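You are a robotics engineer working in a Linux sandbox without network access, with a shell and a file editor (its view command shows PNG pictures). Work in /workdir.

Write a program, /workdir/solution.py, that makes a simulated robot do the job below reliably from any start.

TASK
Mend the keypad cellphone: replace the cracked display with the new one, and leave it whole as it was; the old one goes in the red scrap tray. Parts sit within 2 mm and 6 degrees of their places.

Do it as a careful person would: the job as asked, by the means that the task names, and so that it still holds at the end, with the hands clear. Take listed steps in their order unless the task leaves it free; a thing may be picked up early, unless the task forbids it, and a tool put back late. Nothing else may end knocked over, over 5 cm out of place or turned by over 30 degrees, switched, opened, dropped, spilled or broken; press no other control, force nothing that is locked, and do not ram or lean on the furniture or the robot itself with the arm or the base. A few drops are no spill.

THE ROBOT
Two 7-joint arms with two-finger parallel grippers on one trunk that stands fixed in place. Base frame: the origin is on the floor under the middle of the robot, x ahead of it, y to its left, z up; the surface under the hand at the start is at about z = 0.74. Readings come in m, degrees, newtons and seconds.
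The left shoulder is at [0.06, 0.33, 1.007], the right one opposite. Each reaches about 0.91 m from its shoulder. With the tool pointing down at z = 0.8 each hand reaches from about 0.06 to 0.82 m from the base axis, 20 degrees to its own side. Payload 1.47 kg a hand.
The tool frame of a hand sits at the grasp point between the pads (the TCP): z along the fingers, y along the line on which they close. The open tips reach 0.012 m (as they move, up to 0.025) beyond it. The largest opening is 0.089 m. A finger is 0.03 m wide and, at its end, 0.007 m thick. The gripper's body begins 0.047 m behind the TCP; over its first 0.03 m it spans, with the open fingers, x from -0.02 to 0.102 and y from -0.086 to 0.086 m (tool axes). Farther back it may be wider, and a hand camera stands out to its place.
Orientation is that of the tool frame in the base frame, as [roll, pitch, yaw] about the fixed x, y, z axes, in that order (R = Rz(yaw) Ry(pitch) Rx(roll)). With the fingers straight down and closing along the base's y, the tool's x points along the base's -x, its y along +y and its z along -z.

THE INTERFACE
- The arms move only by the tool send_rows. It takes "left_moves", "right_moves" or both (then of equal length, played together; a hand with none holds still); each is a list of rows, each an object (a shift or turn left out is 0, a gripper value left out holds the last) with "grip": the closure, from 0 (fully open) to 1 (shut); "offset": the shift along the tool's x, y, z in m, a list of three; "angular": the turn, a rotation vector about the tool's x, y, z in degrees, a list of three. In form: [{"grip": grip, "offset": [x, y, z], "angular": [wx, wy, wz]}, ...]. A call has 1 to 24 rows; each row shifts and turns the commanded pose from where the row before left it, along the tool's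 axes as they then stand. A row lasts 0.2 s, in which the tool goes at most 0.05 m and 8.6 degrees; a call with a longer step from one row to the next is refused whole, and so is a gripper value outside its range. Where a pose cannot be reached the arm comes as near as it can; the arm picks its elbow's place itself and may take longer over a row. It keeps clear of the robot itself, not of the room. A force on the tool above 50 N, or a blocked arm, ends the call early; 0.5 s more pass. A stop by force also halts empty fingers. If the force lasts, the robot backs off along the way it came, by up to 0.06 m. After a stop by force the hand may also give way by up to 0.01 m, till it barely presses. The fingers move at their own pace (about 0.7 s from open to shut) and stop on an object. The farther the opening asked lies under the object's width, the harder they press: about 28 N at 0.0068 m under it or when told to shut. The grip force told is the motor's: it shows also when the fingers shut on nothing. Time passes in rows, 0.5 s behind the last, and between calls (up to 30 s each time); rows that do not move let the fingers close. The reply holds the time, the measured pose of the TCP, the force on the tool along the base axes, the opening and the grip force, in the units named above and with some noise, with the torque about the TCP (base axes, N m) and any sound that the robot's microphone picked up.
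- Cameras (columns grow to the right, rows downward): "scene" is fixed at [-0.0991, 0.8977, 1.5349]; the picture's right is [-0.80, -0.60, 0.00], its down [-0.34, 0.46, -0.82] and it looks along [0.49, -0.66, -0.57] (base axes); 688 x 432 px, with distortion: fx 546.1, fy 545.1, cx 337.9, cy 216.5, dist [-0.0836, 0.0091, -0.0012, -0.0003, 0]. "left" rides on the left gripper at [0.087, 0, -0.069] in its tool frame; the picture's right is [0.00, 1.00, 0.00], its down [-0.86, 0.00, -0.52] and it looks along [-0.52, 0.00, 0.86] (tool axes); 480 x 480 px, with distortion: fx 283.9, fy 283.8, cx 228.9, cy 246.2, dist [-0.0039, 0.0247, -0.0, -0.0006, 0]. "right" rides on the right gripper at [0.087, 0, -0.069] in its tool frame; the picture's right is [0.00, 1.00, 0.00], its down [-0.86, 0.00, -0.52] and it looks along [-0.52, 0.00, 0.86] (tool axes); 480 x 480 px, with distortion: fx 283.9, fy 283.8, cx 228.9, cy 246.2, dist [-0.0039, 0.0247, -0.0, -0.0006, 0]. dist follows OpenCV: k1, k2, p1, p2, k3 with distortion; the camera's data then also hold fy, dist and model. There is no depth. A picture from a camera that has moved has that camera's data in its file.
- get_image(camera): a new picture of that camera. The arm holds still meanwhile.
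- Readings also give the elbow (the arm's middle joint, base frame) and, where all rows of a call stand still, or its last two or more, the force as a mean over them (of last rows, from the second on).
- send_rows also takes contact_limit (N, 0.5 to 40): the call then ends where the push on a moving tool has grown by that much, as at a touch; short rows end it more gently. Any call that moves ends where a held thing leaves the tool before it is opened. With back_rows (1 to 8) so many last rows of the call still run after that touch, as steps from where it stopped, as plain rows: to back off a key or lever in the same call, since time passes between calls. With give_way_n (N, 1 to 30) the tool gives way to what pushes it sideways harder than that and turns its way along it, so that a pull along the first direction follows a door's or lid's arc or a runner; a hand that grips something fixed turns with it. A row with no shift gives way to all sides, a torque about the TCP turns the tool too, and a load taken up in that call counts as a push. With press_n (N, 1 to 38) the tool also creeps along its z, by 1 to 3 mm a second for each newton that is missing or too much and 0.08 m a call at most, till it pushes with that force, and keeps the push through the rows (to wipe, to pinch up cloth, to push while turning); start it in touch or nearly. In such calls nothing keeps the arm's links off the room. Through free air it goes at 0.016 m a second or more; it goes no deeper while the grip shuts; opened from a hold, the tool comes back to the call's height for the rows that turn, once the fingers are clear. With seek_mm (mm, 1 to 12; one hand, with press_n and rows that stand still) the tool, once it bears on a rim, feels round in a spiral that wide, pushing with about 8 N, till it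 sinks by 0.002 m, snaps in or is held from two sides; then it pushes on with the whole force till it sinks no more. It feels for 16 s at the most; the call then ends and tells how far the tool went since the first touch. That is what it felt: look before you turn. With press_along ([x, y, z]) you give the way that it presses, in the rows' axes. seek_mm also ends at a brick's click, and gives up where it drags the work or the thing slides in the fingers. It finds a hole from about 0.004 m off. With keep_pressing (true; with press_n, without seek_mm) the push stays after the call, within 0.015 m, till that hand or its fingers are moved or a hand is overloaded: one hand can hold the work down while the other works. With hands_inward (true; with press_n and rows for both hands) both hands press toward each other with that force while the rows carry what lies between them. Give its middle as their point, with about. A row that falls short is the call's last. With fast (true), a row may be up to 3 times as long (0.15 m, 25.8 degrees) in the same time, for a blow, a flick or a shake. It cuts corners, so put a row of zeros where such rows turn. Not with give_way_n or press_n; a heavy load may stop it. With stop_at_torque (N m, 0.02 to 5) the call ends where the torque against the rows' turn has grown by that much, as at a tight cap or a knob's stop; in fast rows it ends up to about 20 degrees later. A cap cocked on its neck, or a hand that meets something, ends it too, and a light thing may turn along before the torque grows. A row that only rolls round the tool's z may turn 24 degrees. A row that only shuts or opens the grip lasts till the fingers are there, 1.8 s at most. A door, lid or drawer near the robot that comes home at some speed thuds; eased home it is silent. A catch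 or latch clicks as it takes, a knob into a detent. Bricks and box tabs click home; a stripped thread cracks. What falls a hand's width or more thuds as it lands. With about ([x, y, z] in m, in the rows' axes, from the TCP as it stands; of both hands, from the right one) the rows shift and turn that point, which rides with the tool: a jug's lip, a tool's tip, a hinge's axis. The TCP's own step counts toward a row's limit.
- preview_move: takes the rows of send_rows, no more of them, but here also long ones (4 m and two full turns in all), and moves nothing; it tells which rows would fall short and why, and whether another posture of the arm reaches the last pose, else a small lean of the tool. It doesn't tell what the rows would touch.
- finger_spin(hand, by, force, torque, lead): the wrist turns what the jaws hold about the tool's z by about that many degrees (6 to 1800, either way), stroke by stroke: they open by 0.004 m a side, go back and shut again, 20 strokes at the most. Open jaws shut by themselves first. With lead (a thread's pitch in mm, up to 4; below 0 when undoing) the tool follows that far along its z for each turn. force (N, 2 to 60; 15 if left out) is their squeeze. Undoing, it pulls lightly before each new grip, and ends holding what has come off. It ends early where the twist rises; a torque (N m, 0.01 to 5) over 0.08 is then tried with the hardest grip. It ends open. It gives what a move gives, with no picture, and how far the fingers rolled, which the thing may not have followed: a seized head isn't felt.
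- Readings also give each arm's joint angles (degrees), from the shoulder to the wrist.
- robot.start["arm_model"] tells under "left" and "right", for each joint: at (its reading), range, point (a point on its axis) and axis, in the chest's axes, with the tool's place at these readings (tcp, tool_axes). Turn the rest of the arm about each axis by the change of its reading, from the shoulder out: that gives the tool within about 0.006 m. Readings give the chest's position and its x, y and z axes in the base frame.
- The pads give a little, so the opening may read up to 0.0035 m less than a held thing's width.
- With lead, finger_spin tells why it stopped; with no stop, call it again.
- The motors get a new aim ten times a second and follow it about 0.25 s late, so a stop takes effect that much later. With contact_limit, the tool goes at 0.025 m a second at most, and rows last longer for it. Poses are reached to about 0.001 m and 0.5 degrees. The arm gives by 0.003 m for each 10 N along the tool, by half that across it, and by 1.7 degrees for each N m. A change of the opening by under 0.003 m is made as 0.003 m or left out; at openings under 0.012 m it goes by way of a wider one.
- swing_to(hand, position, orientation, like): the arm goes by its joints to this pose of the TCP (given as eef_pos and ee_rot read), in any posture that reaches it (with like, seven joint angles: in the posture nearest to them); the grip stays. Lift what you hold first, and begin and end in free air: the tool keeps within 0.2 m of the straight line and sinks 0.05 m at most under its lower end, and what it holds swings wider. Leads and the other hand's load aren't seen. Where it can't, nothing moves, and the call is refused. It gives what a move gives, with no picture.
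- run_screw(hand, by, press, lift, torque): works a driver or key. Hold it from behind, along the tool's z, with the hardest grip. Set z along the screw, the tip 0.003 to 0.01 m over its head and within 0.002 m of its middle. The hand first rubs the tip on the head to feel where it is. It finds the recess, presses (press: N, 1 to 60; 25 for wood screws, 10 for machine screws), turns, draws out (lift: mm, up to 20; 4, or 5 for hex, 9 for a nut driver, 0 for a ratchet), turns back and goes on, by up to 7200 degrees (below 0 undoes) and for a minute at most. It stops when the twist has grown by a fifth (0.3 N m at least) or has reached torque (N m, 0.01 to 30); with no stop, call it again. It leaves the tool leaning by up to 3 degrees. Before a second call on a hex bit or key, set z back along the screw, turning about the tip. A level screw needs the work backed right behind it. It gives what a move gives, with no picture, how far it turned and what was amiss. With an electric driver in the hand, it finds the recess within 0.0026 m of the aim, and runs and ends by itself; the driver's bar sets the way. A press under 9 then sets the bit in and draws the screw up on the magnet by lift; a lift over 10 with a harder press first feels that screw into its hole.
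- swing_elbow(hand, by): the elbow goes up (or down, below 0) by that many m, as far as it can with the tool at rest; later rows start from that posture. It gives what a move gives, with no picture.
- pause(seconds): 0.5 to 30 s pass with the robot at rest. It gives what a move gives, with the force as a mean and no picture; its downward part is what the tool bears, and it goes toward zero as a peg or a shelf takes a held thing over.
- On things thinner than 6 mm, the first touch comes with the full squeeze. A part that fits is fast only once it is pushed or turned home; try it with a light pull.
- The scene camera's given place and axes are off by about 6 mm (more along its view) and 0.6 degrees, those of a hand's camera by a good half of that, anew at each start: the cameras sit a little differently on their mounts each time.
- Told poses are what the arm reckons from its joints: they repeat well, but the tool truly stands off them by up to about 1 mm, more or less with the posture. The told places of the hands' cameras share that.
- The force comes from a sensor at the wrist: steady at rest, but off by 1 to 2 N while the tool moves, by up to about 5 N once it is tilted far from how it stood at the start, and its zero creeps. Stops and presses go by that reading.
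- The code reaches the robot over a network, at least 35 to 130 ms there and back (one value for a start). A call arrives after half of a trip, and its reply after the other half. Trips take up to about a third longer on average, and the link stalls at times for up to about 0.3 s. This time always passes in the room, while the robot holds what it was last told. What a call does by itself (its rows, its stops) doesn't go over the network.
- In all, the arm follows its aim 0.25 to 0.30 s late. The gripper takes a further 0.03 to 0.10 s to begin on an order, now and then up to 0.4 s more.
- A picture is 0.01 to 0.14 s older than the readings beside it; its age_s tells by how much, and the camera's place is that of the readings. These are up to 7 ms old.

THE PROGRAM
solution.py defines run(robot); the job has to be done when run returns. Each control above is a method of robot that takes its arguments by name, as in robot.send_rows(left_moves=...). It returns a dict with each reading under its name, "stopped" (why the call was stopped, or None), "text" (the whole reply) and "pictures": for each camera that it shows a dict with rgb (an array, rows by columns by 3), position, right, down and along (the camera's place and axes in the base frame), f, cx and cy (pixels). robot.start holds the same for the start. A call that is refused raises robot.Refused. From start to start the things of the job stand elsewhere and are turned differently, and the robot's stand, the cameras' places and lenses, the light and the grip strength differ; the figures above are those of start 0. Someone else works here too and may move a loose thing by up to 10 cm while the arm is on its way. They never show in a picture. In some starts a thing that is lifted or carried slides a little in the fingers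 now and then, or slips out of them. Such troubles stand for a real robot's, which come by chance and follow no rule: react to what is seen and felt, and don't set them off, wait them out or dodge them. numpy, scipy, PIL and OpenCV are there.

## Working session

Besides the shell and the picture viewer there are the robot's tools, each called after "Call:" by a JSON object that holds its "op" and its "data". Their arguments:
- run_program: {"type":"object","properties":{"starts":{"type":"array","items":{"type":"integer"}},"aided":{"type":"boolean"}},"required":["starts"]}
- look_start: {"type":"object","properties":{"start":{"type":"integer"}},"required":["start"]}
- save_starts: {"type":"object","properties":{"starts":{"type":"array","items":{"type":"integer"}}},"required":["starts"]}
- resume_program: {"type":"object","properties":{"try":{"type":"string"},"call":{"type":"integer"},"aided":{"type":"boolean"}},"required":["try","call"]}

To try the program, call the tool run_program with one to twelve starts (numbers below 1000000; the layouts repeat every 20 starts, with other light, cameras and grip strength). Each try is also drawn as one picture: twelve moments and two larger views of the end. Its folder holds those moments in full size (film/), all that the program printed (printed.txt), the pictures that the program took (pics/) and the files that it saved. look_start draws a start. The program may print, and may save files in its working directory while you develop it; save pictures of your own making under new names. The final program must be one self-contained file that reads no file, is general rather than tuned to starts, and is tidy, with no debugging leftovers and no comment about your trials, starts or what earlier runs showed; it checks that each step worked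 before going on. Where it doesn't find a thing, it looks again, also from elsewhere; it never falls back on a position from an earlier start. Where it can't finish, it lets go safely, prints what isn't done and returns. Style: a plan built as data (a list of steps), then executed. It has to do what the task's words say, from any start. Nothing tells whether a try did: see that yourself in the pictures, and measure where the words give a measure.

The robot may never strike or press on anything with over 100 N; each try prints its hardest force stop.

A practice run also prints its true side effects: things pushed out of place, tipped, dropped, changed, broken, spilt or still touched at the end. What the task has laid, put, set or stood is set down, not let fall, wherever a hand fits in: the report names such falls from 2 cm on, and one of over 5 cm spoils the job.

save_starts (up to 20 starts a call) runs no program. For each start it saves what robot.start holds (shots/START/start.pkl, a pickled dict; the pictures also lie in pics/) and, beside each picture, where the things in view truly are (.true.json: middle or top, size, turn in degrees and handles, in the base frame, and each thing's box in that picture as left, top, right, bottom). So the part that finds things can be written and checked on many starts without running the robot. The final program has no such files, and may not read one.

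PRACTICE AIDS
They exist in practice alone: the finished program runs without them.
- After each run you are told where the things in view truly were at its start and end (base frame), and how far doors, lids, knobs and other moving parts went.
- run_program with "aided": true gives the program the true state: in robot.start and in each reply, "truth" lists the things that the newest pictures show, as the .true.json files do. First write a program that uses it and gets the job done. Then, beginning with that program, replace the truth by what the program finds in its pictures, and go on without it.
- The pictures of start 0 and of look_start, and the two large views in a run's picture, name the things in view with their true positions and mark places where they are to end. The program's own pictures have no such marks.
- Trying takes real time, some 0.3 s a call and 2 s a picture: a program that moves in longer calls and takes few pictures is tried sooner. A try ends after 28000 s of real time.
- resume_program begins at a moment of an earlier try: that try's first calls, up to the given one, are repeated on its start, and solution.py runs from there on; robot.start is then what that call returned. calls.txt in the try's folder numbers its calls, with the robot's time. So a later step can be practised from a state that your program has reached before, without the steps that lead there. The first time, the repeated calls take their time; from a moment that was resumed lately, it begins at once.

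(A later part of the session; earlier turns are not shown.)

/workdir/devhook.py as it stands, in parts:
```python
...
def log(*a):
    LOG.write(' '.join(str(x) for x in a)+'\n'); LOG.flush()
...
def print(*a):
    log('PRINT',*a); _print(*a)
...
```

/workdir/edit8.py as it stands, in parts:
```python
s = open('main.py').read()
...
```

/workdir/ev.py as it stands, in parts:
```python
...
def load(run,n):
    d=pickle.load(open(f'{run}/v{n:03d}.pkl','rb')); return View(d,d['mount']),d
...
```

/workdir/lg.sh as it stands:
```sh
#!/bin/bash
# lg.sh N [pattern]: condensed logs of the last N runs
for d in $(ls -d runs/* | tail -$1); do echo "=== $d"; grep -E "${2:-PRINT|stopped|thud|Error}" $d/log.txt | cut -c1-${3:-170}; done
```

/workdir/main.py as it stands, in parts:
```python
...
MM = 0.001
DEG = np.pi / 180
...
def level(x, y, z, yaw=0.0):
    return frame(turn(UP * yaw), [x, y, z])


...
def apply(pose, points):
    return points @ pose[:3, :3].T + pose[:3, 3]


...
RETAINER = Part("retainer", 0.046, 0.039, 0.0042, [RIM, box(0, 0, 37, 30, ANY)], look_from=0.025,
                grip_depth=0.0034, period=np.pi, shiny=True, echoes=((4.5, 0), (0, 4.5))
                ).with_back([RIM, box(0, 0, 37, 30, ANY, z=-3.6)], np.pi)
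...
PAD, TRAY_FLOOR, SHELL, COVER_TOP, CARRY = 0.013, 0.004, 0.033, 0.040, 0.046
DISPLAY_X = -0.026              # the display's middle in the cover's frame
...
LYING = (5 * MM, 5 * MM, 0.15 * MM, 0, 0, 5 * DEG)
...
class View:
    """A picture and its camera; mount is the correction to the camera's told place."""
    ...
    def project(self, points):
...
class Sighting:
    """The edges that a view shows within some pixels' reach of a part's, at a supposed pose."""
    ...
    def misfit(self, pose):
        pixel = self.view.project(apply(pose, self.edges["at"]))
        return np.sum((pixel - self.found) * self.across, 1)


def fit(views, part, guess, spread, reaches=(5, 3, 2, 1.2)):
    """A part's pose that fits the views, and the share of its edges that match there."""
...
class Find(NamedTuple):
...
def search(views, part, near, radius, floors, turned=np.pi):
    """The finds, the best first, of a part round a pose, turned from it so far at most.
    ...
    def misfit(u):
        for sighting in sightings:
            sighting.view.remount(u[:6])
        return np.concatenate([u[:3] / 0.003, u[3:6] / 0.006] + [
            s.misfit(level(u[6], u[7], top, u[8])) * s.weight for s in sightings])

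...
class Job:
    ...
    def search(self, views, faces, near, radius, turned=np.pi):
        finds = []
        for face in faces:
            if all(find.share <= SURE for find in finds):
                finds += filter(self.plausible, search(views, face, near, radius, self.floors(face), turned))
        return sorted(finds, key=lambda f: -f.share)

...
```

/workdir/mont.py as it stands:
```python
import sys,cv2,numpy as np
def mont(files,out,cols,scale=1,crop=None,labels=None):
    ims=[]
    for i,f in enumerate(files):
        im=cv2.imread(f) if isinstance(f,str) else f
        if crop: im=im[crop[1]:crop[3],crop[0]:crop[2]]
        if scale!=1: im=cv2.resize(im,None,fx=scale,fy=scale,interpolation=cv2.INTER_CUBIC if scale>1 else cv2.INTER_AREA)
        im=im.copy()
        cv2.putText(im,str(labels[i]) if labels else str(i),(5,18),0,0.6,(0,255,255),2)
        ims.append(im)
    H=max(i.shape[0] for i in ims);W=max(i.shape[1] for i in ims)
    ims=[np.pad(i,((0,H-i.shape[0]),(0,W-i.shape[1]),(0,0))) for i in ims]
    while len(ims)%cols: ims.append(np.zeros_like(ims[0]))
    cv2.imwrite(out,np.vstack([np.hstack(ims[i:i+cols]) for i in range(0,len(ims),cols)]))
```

Call:
{"op": "run_program", "data": {"starts": [19,5,14,1,8,12], "aided": true}}

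```text
start 19: the program ran to its end; ended at 521 s after 382 calls; force stops 0; side effects: none; picture: runs/042_start19/film.png
truly, at the start (base frame, m): new display middle [0.328, 0.165, 0.755], turned -99.0 degrees; steel display retainer middle [0.458, -0.007, 0.775], turned -90.0 degrees; blue keypad cover middle [0.458, -0.033, 0.777], turned -90.0 degrees; cracked display middle [0.458, -0.007, 0.775], turned -90.0 degrees; red scrap tray top [0.463, -0.201, 0.744], turned -90.0 degrees; screen spray bottle middle [0.473, 0.28, 0.797], turned -90.0 degrees; small parts board middle [0.399, 0.154, 0.746], turned -99.0 degrees; black spray nozzle middle [0.393, 0.285, 0.748], turned 90.0 degrees; teal spray cap middle [0.328, 0.282, 0.758], turned 90.0 degrees; red scrap tray middle [0.463, -0.201, 0.752], turned -90.0 degrees; keypad cellphone leaflet middle [0.719, -0.037, 0.873], turned -85.0 degrees
truly, at the end (base frame, m): new display middle [0.458, -0.007, 0.775], turned -90.0 degrees; steel display retainer middle [0.458, -0.007, 0.775], turned -90.0 degrees; blue keypad cover middle [0.458, -0.033, 0.777], turned -90.0 degrees; cracked display middle [0.462, -0.201, 0.746], turned -90.0 degrees; red scrap tray top [0.463, -0.201, 0.744], turned -90.0 degrees; small parts board middle [0.399, 0.154, 0.746], turned -99.0 degrees; red scrap tray middle [0.463, -0.201, 0.752], turned -90.0 degrees; keypad cellphone leaflet middle [0.719, -0.037, 0.873], turned -85.0 degrees; screen spray bottle middle [0.473, 0.28, 0.797], turned -90.0 degrees; black spray nozzle middle [0.393, 0.285, 0.748], turned 90.0 degrees
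snap on the retainer: the retainer hasn't snapped home
The phone is mended.

start 5: the program ran to its end; ended at 394 s after 293 calls; force stops 0; side effects: none; picture: runs/042_start5/film.png
truly, at the start (base frame, m): new display middle [0.323, 0.197, 0.755], turned -85.0 degrees; steel display retainer middle [0.408, 0.043, 0.775], turned -90.0 degrees; blue keypad cover middle [0.408, 0.017, 0.777], turned -90.0 degrees; cracked display middle [0.408, 0.043, 0.775], turned -90.0 degrees; red scrap tray top [0.413, -0.151, 0.744], turned -90.0 degrees; red scrap tray middle [0.413, -0.151, 0.752], turned -90.0 degrees; screen spray bottle middle [0.423, 0.33, 0.797], turned -90.0 degrees; small parts board middle [0.395, 0.204, 0.746], turned -85.0 degrees; keypad cellphone leaflet middle [0.67, 0.01, 0.873], turned -85.0 degrees; black spray nozzle middle [0.343, 0.335, 0.748], turned 90.0 degrees; teal spray cap middle [0.278, 0.332, 0.758], turned 90.0 degrees
truly, at the end (base frame, m): new display middle [0.408, 0.043, 0.775], turned -90.0 degrees; steel display retainer middle [0.408, 0.043, 0.775], turned -90.0 degrees; blue keypad cover middle [0.408, 0.017, 0.777], turned -90.0 degrees; cracked display middle [0.413, -0.151, 0.746], turned -90.0 degrees; red scrap tray top [0.413, -0.151, 0.744], turned -90.0 degrees; small parts board middle [0.395, 0.204, 0.746], turned -85.0 degrees; red scrap tray middle [0.413, -0.151, 0.752], turned -90.0 degrees; keypad cellphone leaflet middle [0.67, 0.01, 0.873], turned -85.0 degrees; screen spray bottle middle [0.423, 0.33, 0.797], turned -90.0 degrees; black spray nozzle middle [0.343, 0.335, 0.748], turned 90.0 degrees; teal spray cap middle [0.278, 0.332, 0.758], turned 90.0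 degrees
The phone is mended.

start 14: the program ran to its end; ended at 469 s after 373 calls; force stops 0; side effects: none; picture: runs/042_start14/film.png
truly, at the start (base frame, m): new display middle [0.313, 0.22, 0.755], turned -74.0 degrees; steel display retainer middle [0.408, 0.093, 0.775], turned -90.0 degrees; blue keypad cover middle [0.408, 0.067, 0.777], turned -90.0 degrees; cracked display middle [0.408, 0.093, 0.775], turned -90.0 degrees; red scrap tray top [0.413, -0.101, 0.744], turned -90.0 degrees; red scrap tray middle [0.413, -0.101, 0.752], turned -90.0 degrees; screen spray bottle middle [0.423, 0.38, 0.797], turned -90.0 degrees; small parts board middle [0.383, 0.241, 0.746], turned -74.0 degrees; keypad cellphone leaflet middle [0.688, 0.097, 0.873], turned -96.0 degrees; black spray nozzle middle [0.343, 0.385, 0.748], turned 90.0 degrees; teal spray cap middle [0.278, 0.382, 0.758], turned 90.0 degrees
truly, at the end (base frame, m): new display middle [0.408, 0.093, 0.775], turned -90.0 degrees; steel display retainer middle [0.408, 0.093, 0.775], turned -90.0 degrees; blue keypad cover middle [0.408, 0.067, 0.777], turned -90.0 degrees; cracked display middle [0.413, -0.101, 0.746], turned -90.0 degrees; red scrap tray top [0.413, -0.101, 0.744], turned -90.0 degrees; small parts board middle [0.383, 0.241, 0.746], turned -74.0 degrees; red scrap tray middle [0.413, -0.101, 0.752], turned -90.0 degrees; keypad cellphone leaflet middle [0.688, 0.097, 0.873], turned -96.0 degrees; screen spray bottle middle [0.423, 0.38, 0.797], turned -90.0 degrees; black spray nozzle middle [0.343, 0.385, 0.748], turned 90.0 degrees; teal spray cap middle [0.278, 0.382, 0.758], turned 90.0 degrees
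snap on the retainer: the retainer hasn't snapped home
The phone is mended.

start 1: the program ran to its end; ended at 378 s after 288 calls; force stops 0; side effects: none; picture: runs/042_start1/film.png
truly, at the start (base frame, m): new display middle [0.489, 0.165, 0.755], turned -90.0 degrees; steel display retainer middle [0.558, -0.007, 0.775], turned -90.0 degrees; blue keypad cover middle [0.558, -0.033, 0.777], turned -90.0 degrees; cracked display middle [0.558, -0.007, 0.775], turned -90.0 degrees; red scrap tray top [0.563, -0.201, 0.744], turned -90.0 degrees; teal spray cap middle [0.428, 0.282, 0.758], turned 90.0 degrees; red scrap tray middle [0.563, -0.201, 0.752], turned -90.0 degrees; small parts board middle [0.561, 0.165, 0.746], turned -90.0 degrees; screen spray bottle middle [0.573, 0.28, 0.797], turned -90.0 degrees; black spray nozzle middle [0.493, 0.285, 0.748], turned 90.0 degrees; keypad cellphone leaflet middle [0.82, -0.012, 0.873], turned -100.0 degrees
truly, at the end (base frame, m): new display middle [0.558, -0.007, 0.775], turned -90.0 degrees; steel display retainer middle [0.558, -0.007, 0.775], turned -90.0 degrees; blue keypad cover middle [0.558, -0.033, 0.777], turned -90.0 degrees; cracked display middle [0.563, -0.201, 0.746], turned -90.0 degrees; red scrap tray top [0.563, -0.201, 0.744], turned -90.0 degrees; small parts board middle [0.561, 0.165, 0.746], turned -90.0 degrees; red scrap tray middle [0.563, -0.201, 0.752], turned -90.0 degrees; keypad cellphone leaflet middle [0.82, -0.012, 0.873], turned -100.0 degrees; screen spray bottle middle [0.573, 0.28, 0.797], turned -90.0 degrees; black spray nozzle middle [0.493, 0.285, 0.748], turned 90.0 degrees; teal spray cap middle [0.428, 0.282, 0.758],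 turned 90.0 degrees
The phone is mended.

start 8: the program ran to its end; ended at 371 s after 294 calls; force stops 0; side effects: none; picture: runs/042_start8/film.png
truly, at the start (base frame, m): new display middle [0.382, 0.139, 0.755], turned -88.0 degrees; steel display retainer middle [0.458, -0.007, 0.775], turned -90.0 degrees; blue keypad cover middle [0.458, -0.033, 0.777], turned -90.0 degrees; cracked display middle [0.458, -0.007, 0.775], turned -90.0 degrees; red scrap tray top [0.463, -0.201, 0.744], turned -90.0 degrees; screen spray bottle middle [0.473, 0.28, 0.797], turned -90.0 degrees; red scrap tray middle [0.463, -0.201, 0.752], turned -90.0 degrees; teal spray cap middle [0.328, 0.282, 0.758], turned 90.0 degrees; small parts board middle [0.454, 0.141, 0.746], turned -88.0 degrees; black spray nozzle middle [0.393, 0.285, 0.748], turned 90.0 degrees
truly, at the end (base frame, m): new display middle [0.458, -0.007, 0.775], turned -90.0 degrees; steel display retainer middle [0.458, -0.007, 0.775], turned -90.0 degrees; blue keypad cover middle [0.458, -0.033, 0.777], turned -90.0 degrees; cracked display middle [0.463, -0.201, 0.746], turned -90.0 degrees; red scrap tray top [0.463, -0.201, 0.744], turned -90.0 degrees; small parts board middle [0.454, 0.141, 0.746], turned -88.0 degrees; red scrap tray middle [0.463, -0.201, 0.752], turned -90.0 degrees; keypad cellphone leaflet middle [0.725, -0.045, 0.873], turned -98.0 degrees; screen spray bottle middle [0.473, 0.28, 0.797], turned -90.0 degrees; black spray nozzle middle [0.393, 0.285, 0.748], turned 90.0 degrees; teal spray cap middle [0.328, 0.282, 0.758], turned 90.0 degrees
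The phone is mended.

start 12: the program ran to its end; ended at 335 s after 252 calls; force stops 0; side effects: none; picture: runs/042_start12/film.png
truly, at the start (base frame, m): new display middle [0.337, 0.106, 0.755], turned -91.0 degrees; steel display retainer middle [0.408, -0.057, 0.775], turned -90.0 degrees; blue keypad cover middle [0.408, -0.083, 0.777], turned -90.0 degrees; cracked display middle [0.408, -0.057, 0.775], turned -90.0 degrees; red scrap tray top [0.293, -0.055, 0.744], turned -139.0 degrees; screen spray bottle middle [0.423, 0.23, 0.797], turned -90.0 degrees; small parts board middle [0.409, 0.104, 0.746], turned -91.0 degrees; black spray nozzle middle [0.343, 0.235, 0.748], turned 90.0 degrees; teal spray cap middle [0.278, 0.232, 0.758], turned 90.0 degrees; keypad cellphone leaflet middle [0.665, -0.056, 0.873], turned -94.0 degrees; red scrap tray middle [0.293, -0.055, 0.752], turned -139.0 degrees
truly, at the end (base frame, m): new display middle [0.408, -0.057, 0.775], turned -90.0 degrees; steel display retainer middle [0.408, -0.057, 0.775], turned -90.0 degrees; blue keypad cover middle [0.408, -0.083, 0.777], turned -90.0 degrees; cracked display middle [0.293, -0.054, 0.746], turned -139.0 degrees; red scrap tray top [0.293, -0.055, 0.744], turned -139.0 degrees; red scrap tray middle [0.293, -0.055, 0.752], turned -139.0 degrees; small parts board middle [0.409, 0.104, 0.746], turned -91.0 degrees; keypad cellphone leaflet middle [0.665, -0.056, 0.873], turned -94.0 degrees; screen spray bottle middle [0.423, 0.23, 0.797], turned -90.0 degrees; black spray nozzle middle [0.343, 0.235, 0.748], turned 90.0 degrees; teal spray cap middle [0.278, 0.232, 0.758], turned 90.0 degrees
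The phone is mended.
```

```bash
cd /workdir && ls runs | tail -7 && for s in 19 14; do echo "== $s"; awk '/STEP snap on the retainer/{f=1} /STEP snap on the cover/{f=0} f' runs/042_start$s/log.txt | grep -v "^    \[" | cut -c1-190; done; ./lg.sh 6 "posture|unwind" | cut -c1-90 | awk '/===/{printf "\n%s: ",$2} /posture/{printf "%s/%s ",$3,$5} /unwind/{printf "UNWIND "}'
```

```text
041_start9
042_start1
042_start12
042_start14
042_start19
042_start5
042_start8
== 19
STEP snap on the retainer call 177 t 262.6 cpu 17
   unwind [ 423.9  184.9 1009. ] y-179.70 t0.0 False None
   see v184 retainer x1 [359.04   6.77 744.05] y-90.30 t0.0 1 q0.84 [0.84 0.84 0.71] 
   pick retainer  [359.04   6.77 744.05] y-90.30 t0.0
   feel False z 764.9 to 764.9 [-0.1  0.   0.3]
   gripped 0.0389 [359.    6.8 765. ] y-90.40 t0.3 [-0.1 -0.1  0. ]
   picked d [-0.13  0.01 -0.06 -0.3   0.1  -0.02]
   grasp v197 [-0.36  0.27 -0.02 -0.    0.02 -0.22] q slid 0.82 held 0.84 w 0.0389
   grasp v199 [ 0.01 -0.01 -0.02 -0.   -0.01 -0.08] q slid 0.85 held 0.77 w 0.0389
   feel True z 799.4 to 794.3 [ 0.  -0.1  0.4]
   at seat [-0.29 -0.1   1.08 -0.31  0.21  0.34] [ 0.  -0.1  0.4]
   press 17 False -1/1/10@99.1 -1/0/13@99.1 -1/0/16@99.0 -1/0/19@98.9 -1/0/3@99.1 w 0.0389
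   see v219 retainer x1 [458.81  -6.89 779.65] y-89.82 t0.3 1 q0.68 [0.68 0.67 0.55] seat [0.11 0.44 2.31 0.28]
PRINT snap on the retainer: the retainer hasn't snapped home
   posture elbow 1.226 j1 56..147 j2 -47..25 j3 -115..-18
STEP snap on the retainer call 220 t 319.0 cpu 18
   see v222 retainer x1 [458.6   -7.15 779.38] y-89.82 t0.7 1 q0.66 [0.66 0.66 0.55] seat [0.37 0.23 2.05 0.28]
   spot [ -40. -100.]
   pick retainer  [458.6   -7.15 779.38] y-89.82 t0.7
   feel False z 799.9 to 799.9 [ 0.1 -0.1  0.3]
   gripped 0.0389 [458.8  -6.9 800. ] y-90.20 t0.2 [-2.6  1.1  1.3]
   picked d [-0.4   0.19 -0.4  -0.83  0.59  0.18]
   feel True z 765.7 to 756.9 [0.  0.1 0.3]
   see v248 retainer x1 [359.95   6.51 744.06] y-90.75 t0.0 1 q0.90 [0.9  0.89 0.7 ] 
   see v253 new display x1 [458.72  -7.03 776.47] y-90.22 t0.0 1 q1.00 [1.   0.61 0.56] seat [-0.05  0.19 -0.09  0.  ]
   see v257 retainer x1 [360.01   6.43 744.07] y-90.69 t0.0 1 q0.86 [0.86 0.86 0.72] 
   pick retainer  [360.01   6.43 744.07] y-90.69 t0.0
   feel False z 764.1 to 764.8 [-0.2 -0.2  0.2]
   gripped 0.0389 [359.7   6.2 765. ] y-90.50 t0.1 [-0.3  0.   0.3]
   picked d [-0.1   0.31 -0.19 -0.1   0.1  -0.23]
   grasp v277 [-0.16 -0.14 -0.03 -0.   -0.03 -0.08] q slid 0.91 held 0.82 w 0.0389
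   grasp v279 [ 0.01  0.01 -0.05 -0.01 -0.07 -0.02] q slid 0.86 held 0.78 w 0.0389
   feel True z 799.5 to 794.4 [-0.1 -0.2  0.5]
   at seat [ 0.34  0.12  1.14 -0.01 -0.3  -0.11] [-0.1 -0.2  0.5]
   press 17 False -1/1/10@99.3 -1/1/13@99.3 -1/1/16@99.2 -0/1/19@99.0 -1/0/3@99.3 w 0.0389
   see v293 retainer x1 [459.27  -7.09 776.89] y-90.40 t0.0 1 q0.66 [0.66 0.66 0.57] seat [ 0.3   0.9  -0.45 -0.3 ]
   feel True z 804.4 to 797.5 [-0.2 -0.2  0.9]
   press 40 True -1/1/13@3.7 -2/0/16@3.6 -2/0/20@3.2 -0/0/20@2.1 -0/0/3@2.8 w 0.0232
   see v313 retainer x1 [458.25  -6.86 777.06] y-89.88 t0.0 1 q0.76 [0.76 0.76 0.57] seat [ 0.08 -0.12 -0.27  0.21]
   posture elbow 1.251 j1 56..71 j2 -8..25 j3 -27..-17
== 14
STEP snap on the retainer call 186 t 253.1 cpu 14
   see v191 retainer x1 [302.33 106.68 744.03] y-90.25 t0.0 1 q0.94 [0.94 0.94 0.94] 
   pick retainer  [302.33 106.68 744.03] y-90.25 t0.0
   feel False z 764.8 to 764.8 [0.3 0.2 0.3]
   gripped 0.0387 [302.5 106.5 765. ] y-90.30 t0.0 [0.6 0.6 0.3]
   picked d [-0.28  0.07 -0.13  0.   -0.    0.12]
   grasp v210 [ 0.03  0.22 -0.02  0.01 -0.08 -0.52] q slid 0.82 held 0.84 w 0.0387
   grasp v212 [ 0.    0.02 -0.02  0.01 -0.09 -0.03] q slid 0.87 held 0.80 w 0.0387
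   feel True z 799.0 to 794.1 [1.1 0.3 0.5]
   at seat [-0.34  0.37  0.87  0.01 -0.07 -0.01] [1.1 0.3 0.5]
   press 17 False -0/1/8@98.9 -0/2/12@98.8 0/0/14@98.8 -2/1/19@98.7 -0/0/3@98.9 w 0.0387
   see v227 retainer x1 [408.88  91.94 779.37] y-90.45 t0.2 1 q0.78 [0.78 0.72 0.61] seat [ 0.52  0.41  2.23 -0.14]
PRINT snap on the retainer: the retainer hasn't snapped home
   posture elbow 1.286 j1 35..47 j2 -30..8 j3 -24..-2
STEP snap on the retainer call 228 t 299.1 cpu 16
   see v230 retainer x1 [408.84  92.11 779.42] y-90.37 t0.6 1 q0.69 [0.69 0.67 0.64] seat [ 0.34  0.37  2.28 -0.06]
   spot [ -40. -104.]
   pick retainer  [408.84  92.11 779.42] y-90.37 t0.6
   feel False z 800.0 to 799.8 [0.7 0.1 0. ]
   gripped 0.0387 [408.7  92.6 799.8] y-90.30 t0.4 [ 0.6  0.  -0.1]
   picked d [-0.17 -0.06 -0.63 -0.83  0.33 -0.16]
   feel True z 765.5 to 757.0 [0.5 0.5 0.6]
   see v257 retainer x1 [305.52 106.29 744.04] y-90.67 t0.0 1 q0.93 [0.93 0.93 0.93] 
   see v262 new display x1 [408.48  92.19 776.45] y-90.27 t0.0 1 q0.95 [0.95 0.64 0.63] seat [-0.   -0.16  0.07  0.02]
   see v267 retainer x1 [305.18 106.14 744.02] y-90.68 t0.0 1 q0.94 [0.94 0.93 0.73] 
   pick retainer  [305.18 106.14 744.02] y-90.68 t0.0
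   feel False z 765.2 to 764.8 [ 0.4  0.  -0.4]
   gripped 0.0387 [304.5 105.7 765.2] y-90.90 t0.2 [ 0.4 -0.4  0. ]
   picked d [ 0.3  -0.22 -0.32 -0.1   0.2   0.21]
   grasp v286 [-1.    0.51 -0.01 -0.    0.03 -0.74] q slid 0.83 held 0.84 w 0.0387
   grasp v288 [-0.01  0.01 -0.03  0.   -0.02  0.03] q slid 0.87 held 0.79 w 0.0387
   feel True z 799.4 to 794.3 [1.1 0.3 0.2]
   at seat [-0.2   0.18  1.08  0.    0.    0.3 ] [1.1 0.3 0.2]
   press 17 False 0/1/8@99.3 0/0/10@99.2 -1/1/15@99.2 -0/2/18@99.0 1/1/3@99.2 w 0.0387
   see v303 retainer x1 [408.87  93.09 776.89] y-90.30 t0.0 1 q0.65 [0.65 0.65 0.6 ] seat [-0.64  0.4  -0.25  0.01]
   feel True z 804.5 to 797.3 [0.8 0.  0.5]
   press 40 True -1/1/15@3.9 -1/1/18@3.8 -2/1/22@3.6 -3/1/21@1.6 -0/2/5@2.8 w 0.0224
   see v322 retainer x1 [408.5   92.74 777.07] y-90.06 t0.0 1 q0.72 [0.72 0.72 0.71] seat [-0.29  0.03 -0.07  0.24]
   posture elbow 1.287 j1 27..42 j2 -30..8 j3 -15..6

runs/042_start1: 1.304/40..40 1.304/40..40 1.209/38..53 1.175/38..55 1.175/50..88 1.201/57..92 1.101/50..67 1.166/44..55 1.202/50..67 1.187/50..89 
runs/042_start12: 1.303/50..50 1.303/50..50 1.255/48..60 1.239/49..73 1.183/70..109 1.215/82..112 1.202/80..169 UNWIND 1.211/30..149 1.255/36..45 1.214/28..61 
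runs/042_start14: 1.290/56..56 1.290/56..56 1.290/44..56 1.200/27..64 1.276/59..87 1.278/82..108 1.174/79..174 UNWIND 1.154/20..156 1.286/35..47 1.287/27..42 1.284/4..29 
runs/042_start19: 1.287/76..76 1.287/76..76 1.245/71..84 1.159/68..175 UNWIND 1.159/71..175 1.240/78..116 1.157/76..94 1.209/59..165 UNWIND 1.226/56..147 1.251/56..71 1.246/46..82 
runs/042_start5: 1.300/38..38 1.300/38..38 1.283/36..42 1.233/30..57 1.264/52..84 1.277/77..89 1.201/77..88 1.208/50..153 1.273/81..116 1.274/60..89 
runs/042_start8: 1.289/62..62 1.289/62..62 1.253/53..66 1.222/52..71 1.222/69..110 1.238/80..119 1.155/76..98 1.207/66..129 1.233/83..108 1.213/78..127 
```

```bash
cd /workdir && awk '/STEP snap on the retainer/{f=1} /STEP snap on the cover/{f=0} f' runs/037_start4/log.txt | grep -E "at seat|press|see|PRINT|grasp|feel True|stopp" | cut -c1-190 | head -30; echo; for d in runs/03[5-9]* runs/04*; do awk -v d=$d '/STEP snap on the/{w=$5} /at seat/{a=$0} /press 17/{p=$3; g=1; next} g&&/see v/{g=0; sub(/.*at seat/,"",a); sub(/\] .*/,"]",a); q=$0; sub(/.* q0/,"q0",q); sub(/.* q1/,"q1",q); sub(/\[.*seat/,"seat",q); if(p=="False") print d,w,p,a,q}' $d/log.txt; done
```

```text
   see v179 retainer x1 [409.05  56.9  743.7 ] y-89.78 t0.0 1 q0.99 [0.99 0.99 0.99] 
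   grasp v198 [-1.43  0.23 -0.98  0.14 -1.67  0.31] q slid 0.93 held 0.72 w 0.0388
   grasp v200 [-1.5   0.03  0.01 -0.    0.04 -0.12] q slid 0.98 held 0.87 w 0.0388
   feel True z 800.7 to 794.9 [0.3 0.1 0.4]
   at seat [-0.04 -0.08  1.8  -0.07 -0.33  0.08] [0.3 0.1 0.4]
   press 17 False 0/0/10@99.7 -3/1/16@99.4 1/-1/17@99.0 -1/0/20@98.7 -0/0/3@98.9 w 0.0388
   see v220 retainer x1 [509.14  41.09 778.87] y-88.72 t3.1 1 q0.86 [0.86 0.86 0.63] seat [2.79 0.6  2.02 1.1 ]
   feel True z 806.1 to 797.1 [ 0.1 -0.1  1. ]
    [239] t310.3 ['stopped in row 3 (left hand): the force on the tool passed its limit at 84 N (the readings are from after the '] w 0.0231 F [ 0.1 -0.7  1. ]
   press 40 False 1/-1/18@5.0 -1/0/22@4.8 3/-0/19@1.5 0/-1/1@2.4 0/-0/0@2.1 w 0.0228
   see v245 retainer x1 [489.53  46.76 776.85] y-100.47 t10.8 1 q0.75 [0.75 0.65 0.65] seat [ -2.96 -19.    -0.   -10.85]
   see v248 retainer x1 [489.67  46.68 777.05] y-100.61 t11.0 1 q0.87 [0.87 0.87 0.62] seat [ -2.88 -18.86   0.2  -10.89]
PRINT snap on the retainer: the retainer hasn't snapped home
   see v251 retainer x1 [489.67  46.78 777.03] y-100.62 t11.1 1 q0.87 [0.87 0.87 0.61] seat [ -2.97 -18.86   0.18 -10.9 ]
   feel True z 765.4 to 755.9 [-0.2  0.1  0.3]
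   see v282 retainer x1 [407.53  56.17 743.69] y-89.98 t0.0 1 q0.95 [0.95 0.95 0.95] 
   see v287 new display x1 [508.32  44.08 776.25] y-89.86 t0.0 1 q1.00 [1.   0.64 0.62] seat [-0.47 -0.32  0.09  0.11]
   see v292 retainer x1 [407.57  55.91 743.71] y-90.03 t0.0 1 q0.96 [0.96 0.96 0.96] 
PRINT snap on the retainer: the retainer has been moved
   see v303 retainer x1 None 0  [] 
   see v303 retainer x1 [315.5   84.89 743.73] y-92.66 t0.0 1 q0.94 [0.94 0.94 0.94] 
   see v305 retainer x1 [315.61  84.97 743.72] y-92.70 t0.0 1 q0.92 [0.92 0.92 0.92] 
   grasp v326 [-1.39 -0.28 -1.31  0.03  0.51 -0.17] q slid 0.98 held 0.77 w 0.0388
   grasp v328 [-0.    0.    0.01 -0.    0.01 -0.05] q slid 0.97 held 0.97 w 0.0388
   feel True z 800.5 to 794.6 [ 0.1  2.  -0.1]
   at seat [-0.87  0.32  1.94 -0.17  0.02  0.02] [ 0.1  2.  -0.1]
   press 17 False 0/1/10@98.8 -1/1/15@98.5 0/1/16@98.4 -2/2/19@98.3 0/0/3@98.6 w 0.0388
   see v349 retainer x1 [508.47  43.87 776.94] y-89.74 t0.0 1 q0.71 [0.71 0.61 0.54] seat [ 0.   -0.07  0.09  0.06]
   feel True z 804.0 to 797.1 [0.  0.3 0.9]
   press 40 True -0/1/15@3.3 -0/0/18@3.1 -1/0/21@2.9 -1/1/23@2.0 -1/2/5@2.8 w 0.0228

runs/035_start11 retainer False  [-0.45 -0.23  1.18 -0.01  0.05 -0.03] q0.79 seat [0.54 0.31 0.1  0.03]
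runs/035_start3 retainer False  [-0.15 -0.19  1.42 -0.1   0.2  -0.19] q0.81 seat [ 0.19  0.25  0.18 -0.33]
runs/035_start4 retainer False  [-1.    0.08  0.3  -0.05 -0.    0.17] q0.91 seat [ 0.12 -0.22 -0.05  0.15]
runs/035_start8 retainer False  [ 0.01 -0.19  1.23  0.   -0.36  0.14] q0.84 seat [ 0.12  0.19 -0.03  0.26]
runs/036_start1 cover False  [-0.02 -0.22  1.05  0.18 -0.2   0.05] q0.98 seat [ 0.04 -0.19  0.24  0.01]
runs/036_start16 retainer False  [-0.89 -0.16  1.2   0.33 -0.11  0.17] q0.93 seat [ 0.26 -0.16  0.09  0.02]
runs/036_start18 retainer False  [ 0.23  0.08  0.97 -0.   -0.03  0.16]    see v320 retainer x1 None 0  [0.56 0.48 0.47] 
runs/036_start18 cover False  [ 0.3  -0.13  1.7   0.11  0.06  0.28] q0.99 seat [0.38 0.24 0.44 0.33]
runs/037_start1 cover False  [-0.01  0.1   1.15  0.08  0.32 -0.03] q0.95 seat [-0.02  0.26  0.37 -0.04]
runs/037_start13 retainer False  [-0.04 -0.05  1.41  0.1  -0.28  0.05] q0.84 seat [ 0.52 -0.18 -0.14  0.17]
runs/037_start2 retainer False  [ 0.01  0.23  2.92 -0.1  -0.08  0.04] q0.79 seat [ 0.55 -0.04  0.27  0.21]
runs/037_start3 retainer False  [-0.51  0.29  1.24  0.02 -0.2  -0.05] q0.81 seat [0.61 0.13 0.95 0.03]
runs/037_start4 retainer False  [-0.04 -0.08  1.8  -0.07 -0.33  0.08] q0.86 seat [2.79 0.6  2.02 1.1 ]
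runs/037_start4 retainer False  [-0.87  0.32  1.94 -0.17  0.02  0.02] q0.71 seat [ 0.   -0.07  0.09  0.06]
runs/037_start6 retainer False  [ 0.22  0.15  1.16 -0.    0.03  0.09] q0.80 seat [0.33 0.04 0.6  0.34]
runs/037_start6 cover False  [ 0.07  0.43  0.95 -0.16  0.25  0.  ] q0.93 seat [0.01 0.07 0.14 0.04]
runs/037_start7 cover False  [ 0.03  0.15  0.81  0.09 -0.25 -0.23] q0.95 seat [-0.4  -0.02  0.1  -0.03]
runs/041_start10 cover False  [ 0.07 -0.01  1.34  0.09 -0.27  0.14] q0.98 seat [0.33 0.11 0.43 0.14]
runs/041_start11 retainer False  [-0.39 -0.47  0.93 -0.   -0.07 -0.41] q0.94 seat [ 0.24  0.41  0.06 -0.09]
runs/041_start14 retainer False  [ 0.    0.25  1.05 -0.1  -0.07  0.15] q0.68 seat [ 0.28  0.09 -0.22 -0.26]
runs/041_start17 retainer False  [-0.09 -0.01  1.32  0.   -0.15 -0.16] q0.71 seat [ 0.53  0.08  1.25 -0.15]
runs/041_start19 retainer False  [ 0.33  0.19  3.23 -0.04  0.03  0.19] q0.82 seat [-3.98  1.75  3.46  0.1 ]
runs/041_start19 retainer False  [-0.12  0.11  1.43 -0.2   0.14 -0.35]    see v331 retainer x1 None 0  [0.39 0.35 0.35] 
runs/041_start19 cover False  [-0.03  0.    1.27  0.19  0.15 -0.09] q0.94 seat [-0.02 -0.17  0.32 -0.12]
runs/041_start2 retainer False  [-0.07  0.01  3.44 -0.   -0.32 -0.26] q0.77 seat [ 0.55  0.22 -0.    0.03]
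runs/041_start4 retainer False  [ 0.32  0.05  1.44 -0.   -0.32  0.09] q0.88 seat [-0.    0.41  0.05  0.15]
runs/041_start5 retainer False  [ 0.02  0.2   1.77  0.22 -0.12 -0.1 ] q0.80 seat [-6.64 -0.24  1.9   0.11]
runs/041_start5 retainer False  [-0.01  0.41  1.28  0.02 -0.06  0.12] q0.84 seat [ 0.08  0.38  1.21 -0.24]
runs/041_start8 retainer False  [ 0.08  0.2   0.98 -0.09 -0.13  0.21] q0.65 seat [-0.03  0.19  0.08  0.07]
runs/042_start1 cover False  [ 0.1   0.24  1.24 -0.   -0.06  0.06] q0.94 seat [ 0.49 -0.01  0.5   0.22]
runs/042_start14 retainer False  [-0.34  0.37  0.87  0.01 -0.07 -0.01] q0.78 seat [ 0.52  0.41  2.23 -0.14]
runs/042_start14 retainer False  [-0.2   0.18  1.08  0.    0.    0.3 ] q0.65 seat [-0.64  0.4  -0.25  0.01]
runs/042_start19 retainer False  [-0.29 -0.1   1.08 -0.31  0.21  0.34] q0.68 seat [0.11 0.44 2.31 0.28]
runs/042_start19 retainer False  [ 0.34  0.12  1.14 -0.01 -0.3  -0.11] q0.66 seat [ 0.3   0.9  -0.45 -0.3 ]
runs/042_start19 cover False  [ 0.14  0.23  1.39  0.09 -0.11 -0.14] q0.88 seat [-0.16  0.02  1.48 -0.15]
runs/042_start5 retainer False  [ 0.08  0.1   0.87 -0.11  0.14  0.05] q0.79 seat [0.48 0.18 1.71 0.12]
runs/042_start8 retainer False  [-0.   -0.12  0.22  0.    0.01 -0.04] q0.67 seat [-0.18  0.35 -1.2  -0.28]awk: fatal: cannot open file `runs/038_start5/log.txt' for reading: No such file or directory
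awk: fatal: cannot open file `runs/039_start5/log.txt' for reading: No such file or directory
awk: fatal: cannot open file `runs/040_start5/log.txt' for reading: No such file or directory
```

```bash
cd /workdir && cat > ev_proud.py <<'EOF'
import pickle,glob,re,numpy as np,os
from main import *
np.set_printoptions(precision=2,suppress=True,linewidth=200)
def vec(l): return np.array([float(x) for x in re.search(r'\[(.*?)\]',l).group(1).split()])
for d in sorted(glob.glob('runs/03[5-9]*')+glob.glob('runs/04*')):
    if not os.path.exists(d+'/log.txt'): continue
    g=None
    for l in open(d+'/log.txt'):
        if l.startswith('   phone'): ph=level(*(vec(l)*MM),float(re.search(r' y(-?[\d.]+)',l).group(1))*DEG); table=ph[2,3]-COVER_TOP
        if l.startswith('STEP'): step=l
        if l.startswith('   press'): g=l.split()[2]
        m=re.match(r'   see v(\d+) (\w+)',l)
        if m and g:
            cl=g; g=None
            if m.group(2)!='retainer': continue
            v=pickle.load(open('%s/v%03d.pkl'%(d,int(m.group(1))),'rb')); view=View(v,v['mount'])
            t=[t for t in v['truth'] or [] if 'retainer' in t['name'] and 'centre' in t]
            seat=ph@level(DISPLAY_X,0,SHELL+RETAINER.height-COVER_TOP)
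            out=[]
            for up in ((0,0.6,1.2) if cl=='False' else (0,)):
                f=search([view],RETAINER,seat,0.015,[table+SHELL+up*MM],10*DEG)
                out.append('None' if not f else 'q%.2f %s'%(f[0].share,(np.linalg.inv(seat)@f[0].pose)[:3,3]*1000))
            print(d[5:],cl,'z',t and round(t[0]['centre'][2],4),' | '.join(out))
EOF
python3 ev_proud.py | sort -k2,2 -s
```

```text
035_start11 False z 0.777 q0.80 [0.   0.05 1.73] | q0.87 [0.   0.14 0.76] | q0.91 [-0.01  0.07  1.33]
035_start3 False z 0.777 q0.81 [-0.29  0.5   1.37] | q0.88 [-0.37  0.5   0.73] | q0.90 [-0.31  0.47  1.24]
035_start4 False z 0.777 q0.79 [-0.12 -0.12  1.69] | q0.90 [-0.19 -0.04  0.77] | q0.91 [-0.14 -0.1   1.28]
035_start8 False z 0.777 q0.85 [-0.06 -0.06  2.  ] | q0.86 [-0.06 -0.06  2.01] | q0.96 [-0.15 -0.09  1.36]
036_start16 False z 0.777 q0.79 [ 0.13 -0.58  1.2 ] | q0.91 [ 0.09 -0.51  0.69] | q0.92 [ 0.12 -0.55  1.22]
036_start18 False z 0.777 None | None | q0.69 [-0.07  0.67  1.33]
037_start13 False z 0.777 q0.79 [ 0.34 -0.17  2.02] | q0.79 [ 0.34 -0.17  2.02] | q0.79 [ 0.34 -0.17  2.02]
037_start2 False z 0.777 q0.70 [ 0.17 -0.18  1.77] | q0.81 [ 0.1  -0.21  0.75] | q0.81 [ 0.13 -0.17  1.3 ]
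037_start3 False z 0.777 q0.78 [0.22 0.24 1.8 ] | q0.80 [0.12 0.32 0.73] | q0.87 [0.13 0.25 1.31]
037_start4 False z 0.778 q0.86 [2.56 0.5  2.83] | q0.86 [2.56 0.5  2.83] | q0.86 [2.56 0.5  2.84]
037_start4 False z 0.776 None | q0.77 [ -3.11 -19.03   0.68] | q0.77 [ -3.11 -19.03   0.68]
037_start4 False z 0.777 q0.70 [-0.09 -0.26  2.14] | q0.70 [-0.09 -0.26  2.14] | q0.80 [-0.14 -0.19  1.31]
037_start6 False z 0.777 q0.68 [-0.12 -0.16  0.05] | q0.69 [-0.08 -0.22  0.61] | q0.78 [-0.05 -0.37  1.24]
041_start11 False z 0.777 q0.85 [-0.19  0.69  1.65] | q0.86 [-0.22  0.77  0.77] | q0.96 [-0.21  0.72  1.3 ]
041_start14 False z 0.777 None | q0.63 [ 0.08 -0.33  0.61] | q0.73 [ 0.19 -0.48  1.24]
041_start17 False z 0.777 q0.76 [-0.    0.22  2.27] | q0.76 [-0.    0.22  2.28] | q0.79 [-0.1   0.4   1.32]
041_start19 False z 0.778 q0.71 [-4.83  1.75  3.86] | q0.70 [-4.83  1.75  3.87] | q0.70 [-4.83  1.75  3.88]
041_start19 False z 0.777 None | None | None
041_start2 False z 0.777 None | None | q0.77 [-0.01  0.16  1.29]
041_start4 False z 0.777 q0.67 [-0.07  0.56  1.85] | q0.72 [-0.17  0.62  0.67] | q0.86 [-0.13  0.56  1.25]
041_start5 False z 0.777 q0.79 [-7.09 -0.    2.93] | q0.79 [-7.09 -0.    2.93] | q0.79 [-7.09 -0.    2.93]
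041_start5 False z 0.777 q0.79 [-0.36  0.55  2.31] | q0.79 [-0.36  0.55  2.31] | q0.84 [-0.49  0.64  1.31]
041_start8 False z 0.777 q0.69 [-0.75  0.59 -0.09] | q0.68 [-0.76  0.29  1.89] | q0.72 [-0.79  0.25  1.33]
042_start14 False z 0.777 q0.78 [-0.01  0.06  2.41] | q0.78 [-0.01  0.06  2.41] | q0.78 [-0.    0.06  2.43]
042_start14 False z 0.777 q0.66 [-1.16  0.05 -0.07] | None | None
042_start19 False z 0.777 q0.68 [-0.41  0.32  2.69] | q0.68 [-0.41  0.32  2.69] | q0.68 [-0.41  0.32  2.7 ]
042_start19 False z 0.777 q0.66 [-0.22  0.78 -0.08] | q0.63 [-0.18  0.29  2.43] | q0.64 [-0.17  0.28  2.43]
042_start5 False z 0.777 q0.79 [0.14 0.48 2.16] | q0.79 [0.14 0.48 2.16] | q0.93 [0.02 0.47 1.34]
042_start8 False z 0.777 q0.67 [-0.26  0.04  1.76] | q0.77 [-0.43  0.07  0.78] | q0.77 [-0.33  0.02  1.32]
035_start11 True z 0.775 q0.92 [-0.15 -0.03  0.07]
035_start3 True z 0.775 q0.93 [-0.75  0.29  0.07]
035_start4 True z 0.775 q0.85 [-0.43  0.2   0.07]
035_start8 True z 0.775 q0.97 [-0.36 -0.43  0.12]
036_start1 True z 0.775 q0.89 [-0.48 -0.22  0.05]
036_start15 True z 0.775 q0.95 [0.17 0.29 0.15]
036_start16 True z 0.775 q0.92 [-0.33 -0.26 -0.01]
036_start18 True z 0.775 q0.71 [-0.5   0.25  0.08]
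037_start0 True z 0.775 q0.76 [-0.23 -0.28  0.07]
037_start1 True z 0.775 q0.93 [-0.32 -0.04  0.03]
037_start12 True z 0.775 q0.92 [-0.52  0.    0.14]
037_start13 True z 0.775 q0.95 [-0.31 -0.27  0.12]
037_start2 True z 0.775 q0.87 [-0.43 -0.35  0.09]
037_start3 True z 0.775 q0.97 [-0.28  0.14  0.08]
037_start4 True z 0.775 q0.85 [-0.43  0.06  0.06]
037_start6 True z 0.775 q0.87 [-0.19 -0.43  0.05]
037_start7 True z 0.775 q0.89 [-0.42  0.19  0.09]
041_start10 True z 0.775 q0.88 [-0.25 -0.06  0.13]
041_start11 True z 0.775 q0.96 [-0.57  0.64  0.09]
041_start14 True z 0.775 q0.86 [-0.23 -0.92  0.07]
041_start17 True z 0.775 q0.75 [-0.33 -0.02  1.19]
041_start19 True z 0.775 q0.92 [-0.82  0.3   0.06]
041_start2 True z 0.775 q0.80 [-0.42 -0.01  0.1 ]
041_start4 True z 0.775 q0.88 [-0.18  0.05  0.06]
041_start5 True z 0.775 q0.78 [-0.51  0.18  1.19]
041_start8 True z 0.775 q0.89 [-0.79  0.1   0.05]
041_start9 True z 0.775 q0.90 [-0.29 -0.43  0.15]
042_start1 True z 0.775 q0.91 [-0.39 -0.03  0.04]
042_start12 True z 0.775 q0.87 [-0.49 -0.43  0.09]
042_start14 True z 0.775 None
042_start19 True z 0.775 q0.76 [-0.44 -0.23  0.1 ]
042_start5 True z 0.775 q0.91 [-0.4   0.33  0.19]
042_start8 True z 0.775 q0.91 [-0.6   0.05  0.07]
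```

```bash
cd /workdir && sed -i 's/(0,0.6,1.2)/(1.5,1.8,2.1)/' ev_proud.py && python3 ev_proud.py | grep False; cat vm.py
```

```text
035_start11 False z 0.777 q0.92 [-0.    0.06  1.56] | q0.92 [0.01 0.06 1.78] | q0.93 [0.02 0.06 2.01]
035_start3 False z 0.777 q0.91 [-0.28  0.47  1.48] | q0.93 [-0.24  0.46  1.73] | q0.92 [-0.21  0.46  1.99]
035_start4 False z 0.777 q0.92 [-0.11 -0.11  1.51] | q0.90 [-0.09 -0.12  1.75] | q0.90 [-0.07 -0.13  1.99]
035_start8 False z 0.777 q0.97 [-0.13 -0.1   1.62] | q0.97 [-0.09 -0.11  1.86] | q0.98 [-0.05 -0.11  2.09]
036_start16 False z 0.777 q0.92 [ 0.14 -0.56  1.46] | q0.88 [ 0.16 -0.57  1.71] | q0.83 [ 0.18 -0.58  1.97]
036_start18 False z 0.777 q0.69 [-0.05  0.63  1.61] | q0.70 [-0.03  0.62  1.85] | q0.70 [-0.01  0.62  2.09]
037_start13 False z 0.777 q0.81 [ 0.28 -0.19  1.6 ] | q0.85 [ 0.28 -0.2   1.89] | q0.87 [ 0.32 -0.2   2.14]
037_start2 False z 0.777 q0.81 [ 0.16 -0.18  1.54] | q0.80 [ 0.18 -0.18  1.78] | q0.78 [ 0.21 -0.19  2.01]
037_start3 False z 0.777 q0.87 [0.16 0.24 1.57] | q0.88 [0.2  0.24 1.82] | q0.93 [0.23 0.23 2.06]
037_start4 False z 0.778 q0.86 [2.56 0.5  2.84] | q0.86 [2.56 0.5  2.84] | q0.86 [2.56 0.5  2.85]
037_start4 False z 0.776 q0.77 [ -3.11 -19.03   0.67] | q0.76 [ -3.11 -19.03   0.7 ] | q0.77 [ -3.11 -19.03   0.68]
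037_start4 False z 0.777 q0.80 [-0.12 -0.23  1.59] | q0.81 [-0.1  -0.24  1.84] | q0.82 [-0.08 -0.25  2.08]
037_start6 False z 0.777 q0.81 [-0.04 -0.45  1.58] | q0.75 [-0.03 -0.5   1.86] | q0.72 [-0.01 -0.52  2.1 ]
041_start11 False z 0.777 q0.97 [-0.2   0.7   1.54] | q0.96 [-0.19  0.68  1.77] | q0.92 [-0.17  0.67  2.  ]
041_start14 False z 0.777 q0.77 [ 0.24 -0.56  1.56] | q0.77 [ 0.29 -0.62  1.86] | q0.75 [ 0.34 -0.65  2.13]
041_start17 False z 0.777 q0.85 [-0.09  0.32  1.63] | q0.84 [-0.06  0.29  1.91] | q0.87 [-0.03  0.27  2.15]
041_start19 False z 0.778 q0.70 [-4.83  1.75  3.88] | q0.75 [-5.12  1.91  1.87] | q0.77 [-5.07  1.87  2.16]
041_start19 False z 0.777 None | None | None
041_start2 False z 0.777 q0.73 [0.01 0.11 1.56] | q0.69 [0.03 0.08 1.81] | q0.65 [0.05 0.06 2.06]
041_start4 False z 0.777 q0.86 [-0.11  0.54  1.54] | q0.79 [-0.08  0.51  1.81] | q0.68 [-0.04  0.49  2.06]
041_start5 False z 0.777 q0.79 [-7.09 -0.    2.94] | q0.79 [-7.08 -0.    2.94] | q0.79 [-7.08 -0.    2.94]
041_start5 False z 0.777 q0.91 [-0.46  0.62  1.59] | q0.95 [-0.42  0.58  1.87] | q0.92 [-0.37  0.55  2.13]
041_start8 False z 0.777 q0.76 [-0.79  0.26  1.6 ] | q0.79 [-0.77  0.27  1.85] | q0.80 [-0.75  0.28  2.08]
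042_start14 False z 0.777 q0.84 [-0.26  0.17  1.57] | q0.89 [-0.16  0.13  1.85] | q0.92 [-0.08  0.09  2.13]
042_start14 False z 0.777 q0.66 [-0.16 -0.36  1.6 ] | q0.67 [-0.09 -0.41  1.89] | q0.68 [-0.03 -0.44  2.16]
042_start19 False z 0.777 q0.69 [-0.5   0.46  1.66] | q0.75 [-0.49  0.4   1.97] | q0.78 [-0.46  0.36  2.23]
042_start19 False z 0.777 q0.71 [-0.25  0.35  1.65] | q0.73 [-0.23  0.32  1.92] | q0.75 [-0.2   0.29  2.17]
042_start5 False z 0.777 q0.92 [0.06 0.47 1.61] | q0.92 [0.1  0.47 1.86] | q0.92 [0.14 0.47 2.1 ]
042_start8 False z 0.777 q0.79 [-0.28  0.02  1.55] | q0.79 [-0.24  0.03  1.78] | q0.80 [-0.2   0.04  2.01]
import sys,pickle,glob
from mont import mont
ims=[];lab=[]
for a in sys.argv[1:]:
    run,n,k=a.split(':')
    vs=[f for f in sorted(glob.glob(f'runs/{run}/v*.pkl')) if int(f.split('/v')[-1][:-4])>=int(n)][:int(k)]
    for f in vs: ims.append(pickle.load(open(f,'rb'))['rgb'][40:400,60:420,::-1]); lab.append(run[4:]+' '+f[-7:-4])
mont(ims,'my/m.png',min(len(ims),6 if len(ims)>8 else 4),1,None,labels=lab)
```

```bash
cd /workdir && cat > dbg_seat.py <<'EOF'
import pickle,sys,re,numpy as np,cv2
from main import *
ims=[]
def vec(l): return np.array([float(x) for x in re.search(r'\[(.*?)\]',l).group(1).split()])
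for a in sys.argv[1:]:
    run,n,up=a.split(':')
    for l in open(f'runs/{run}/log.txt'):
        if l.startswith('   phone'): ph=level(*(vec(l)*MM),float(re.search(r' y(-?[\d.]+)',l).group(1))*DEG)
    v=pickle.load(open(f'runs/{run}/v{n}.pkl','rb')); view=View(v,v['mount'])
    seat=ph@level(DISPLAY_X,0,SHELL+RETAINER.height-COVER_TOP+float(up)*MM)
    p,q=fit([view],RETAINER,seat,LYING); s=Sighting(view,RETAINER,p,1.2); ok=(abs(s.misfit(p))<0.8)*s.worth
    c=view.project(p[:3,3]).astype(int); K=4; H=75
    im=cv2.resize(np.ascontiguousarray(v['rgb'][c[1]-H:c[1]+H,c[0]-H:c[0]+H,::-1]),None,fx=K,fy=K,interpolation=cv2.INTER_CUBIC)
    for px,o,e in zip(view.project(apply(p,RETAINER.edges['at'])),ok,s.expected):
        if e: cv2.circle(im,tuple(((px-(c-H)+0.5)*K).astype(int).tolist()),2,(0,255,0) if o==1 else (0,255,255) if o else (0,0,255),-1)
    cv2.putText(im,'%s q%.2f'%(a,q),(5,20),0,0.6,(255,0,255),2); ims.append(im)
cv2.imwrite('my/m.png',np.hstack(ims))
EOF
python3 dbg_seat.py 042_start14:322:0 041_start19:331:1.7 042_start19:313:0
```

```text
(no output)
```

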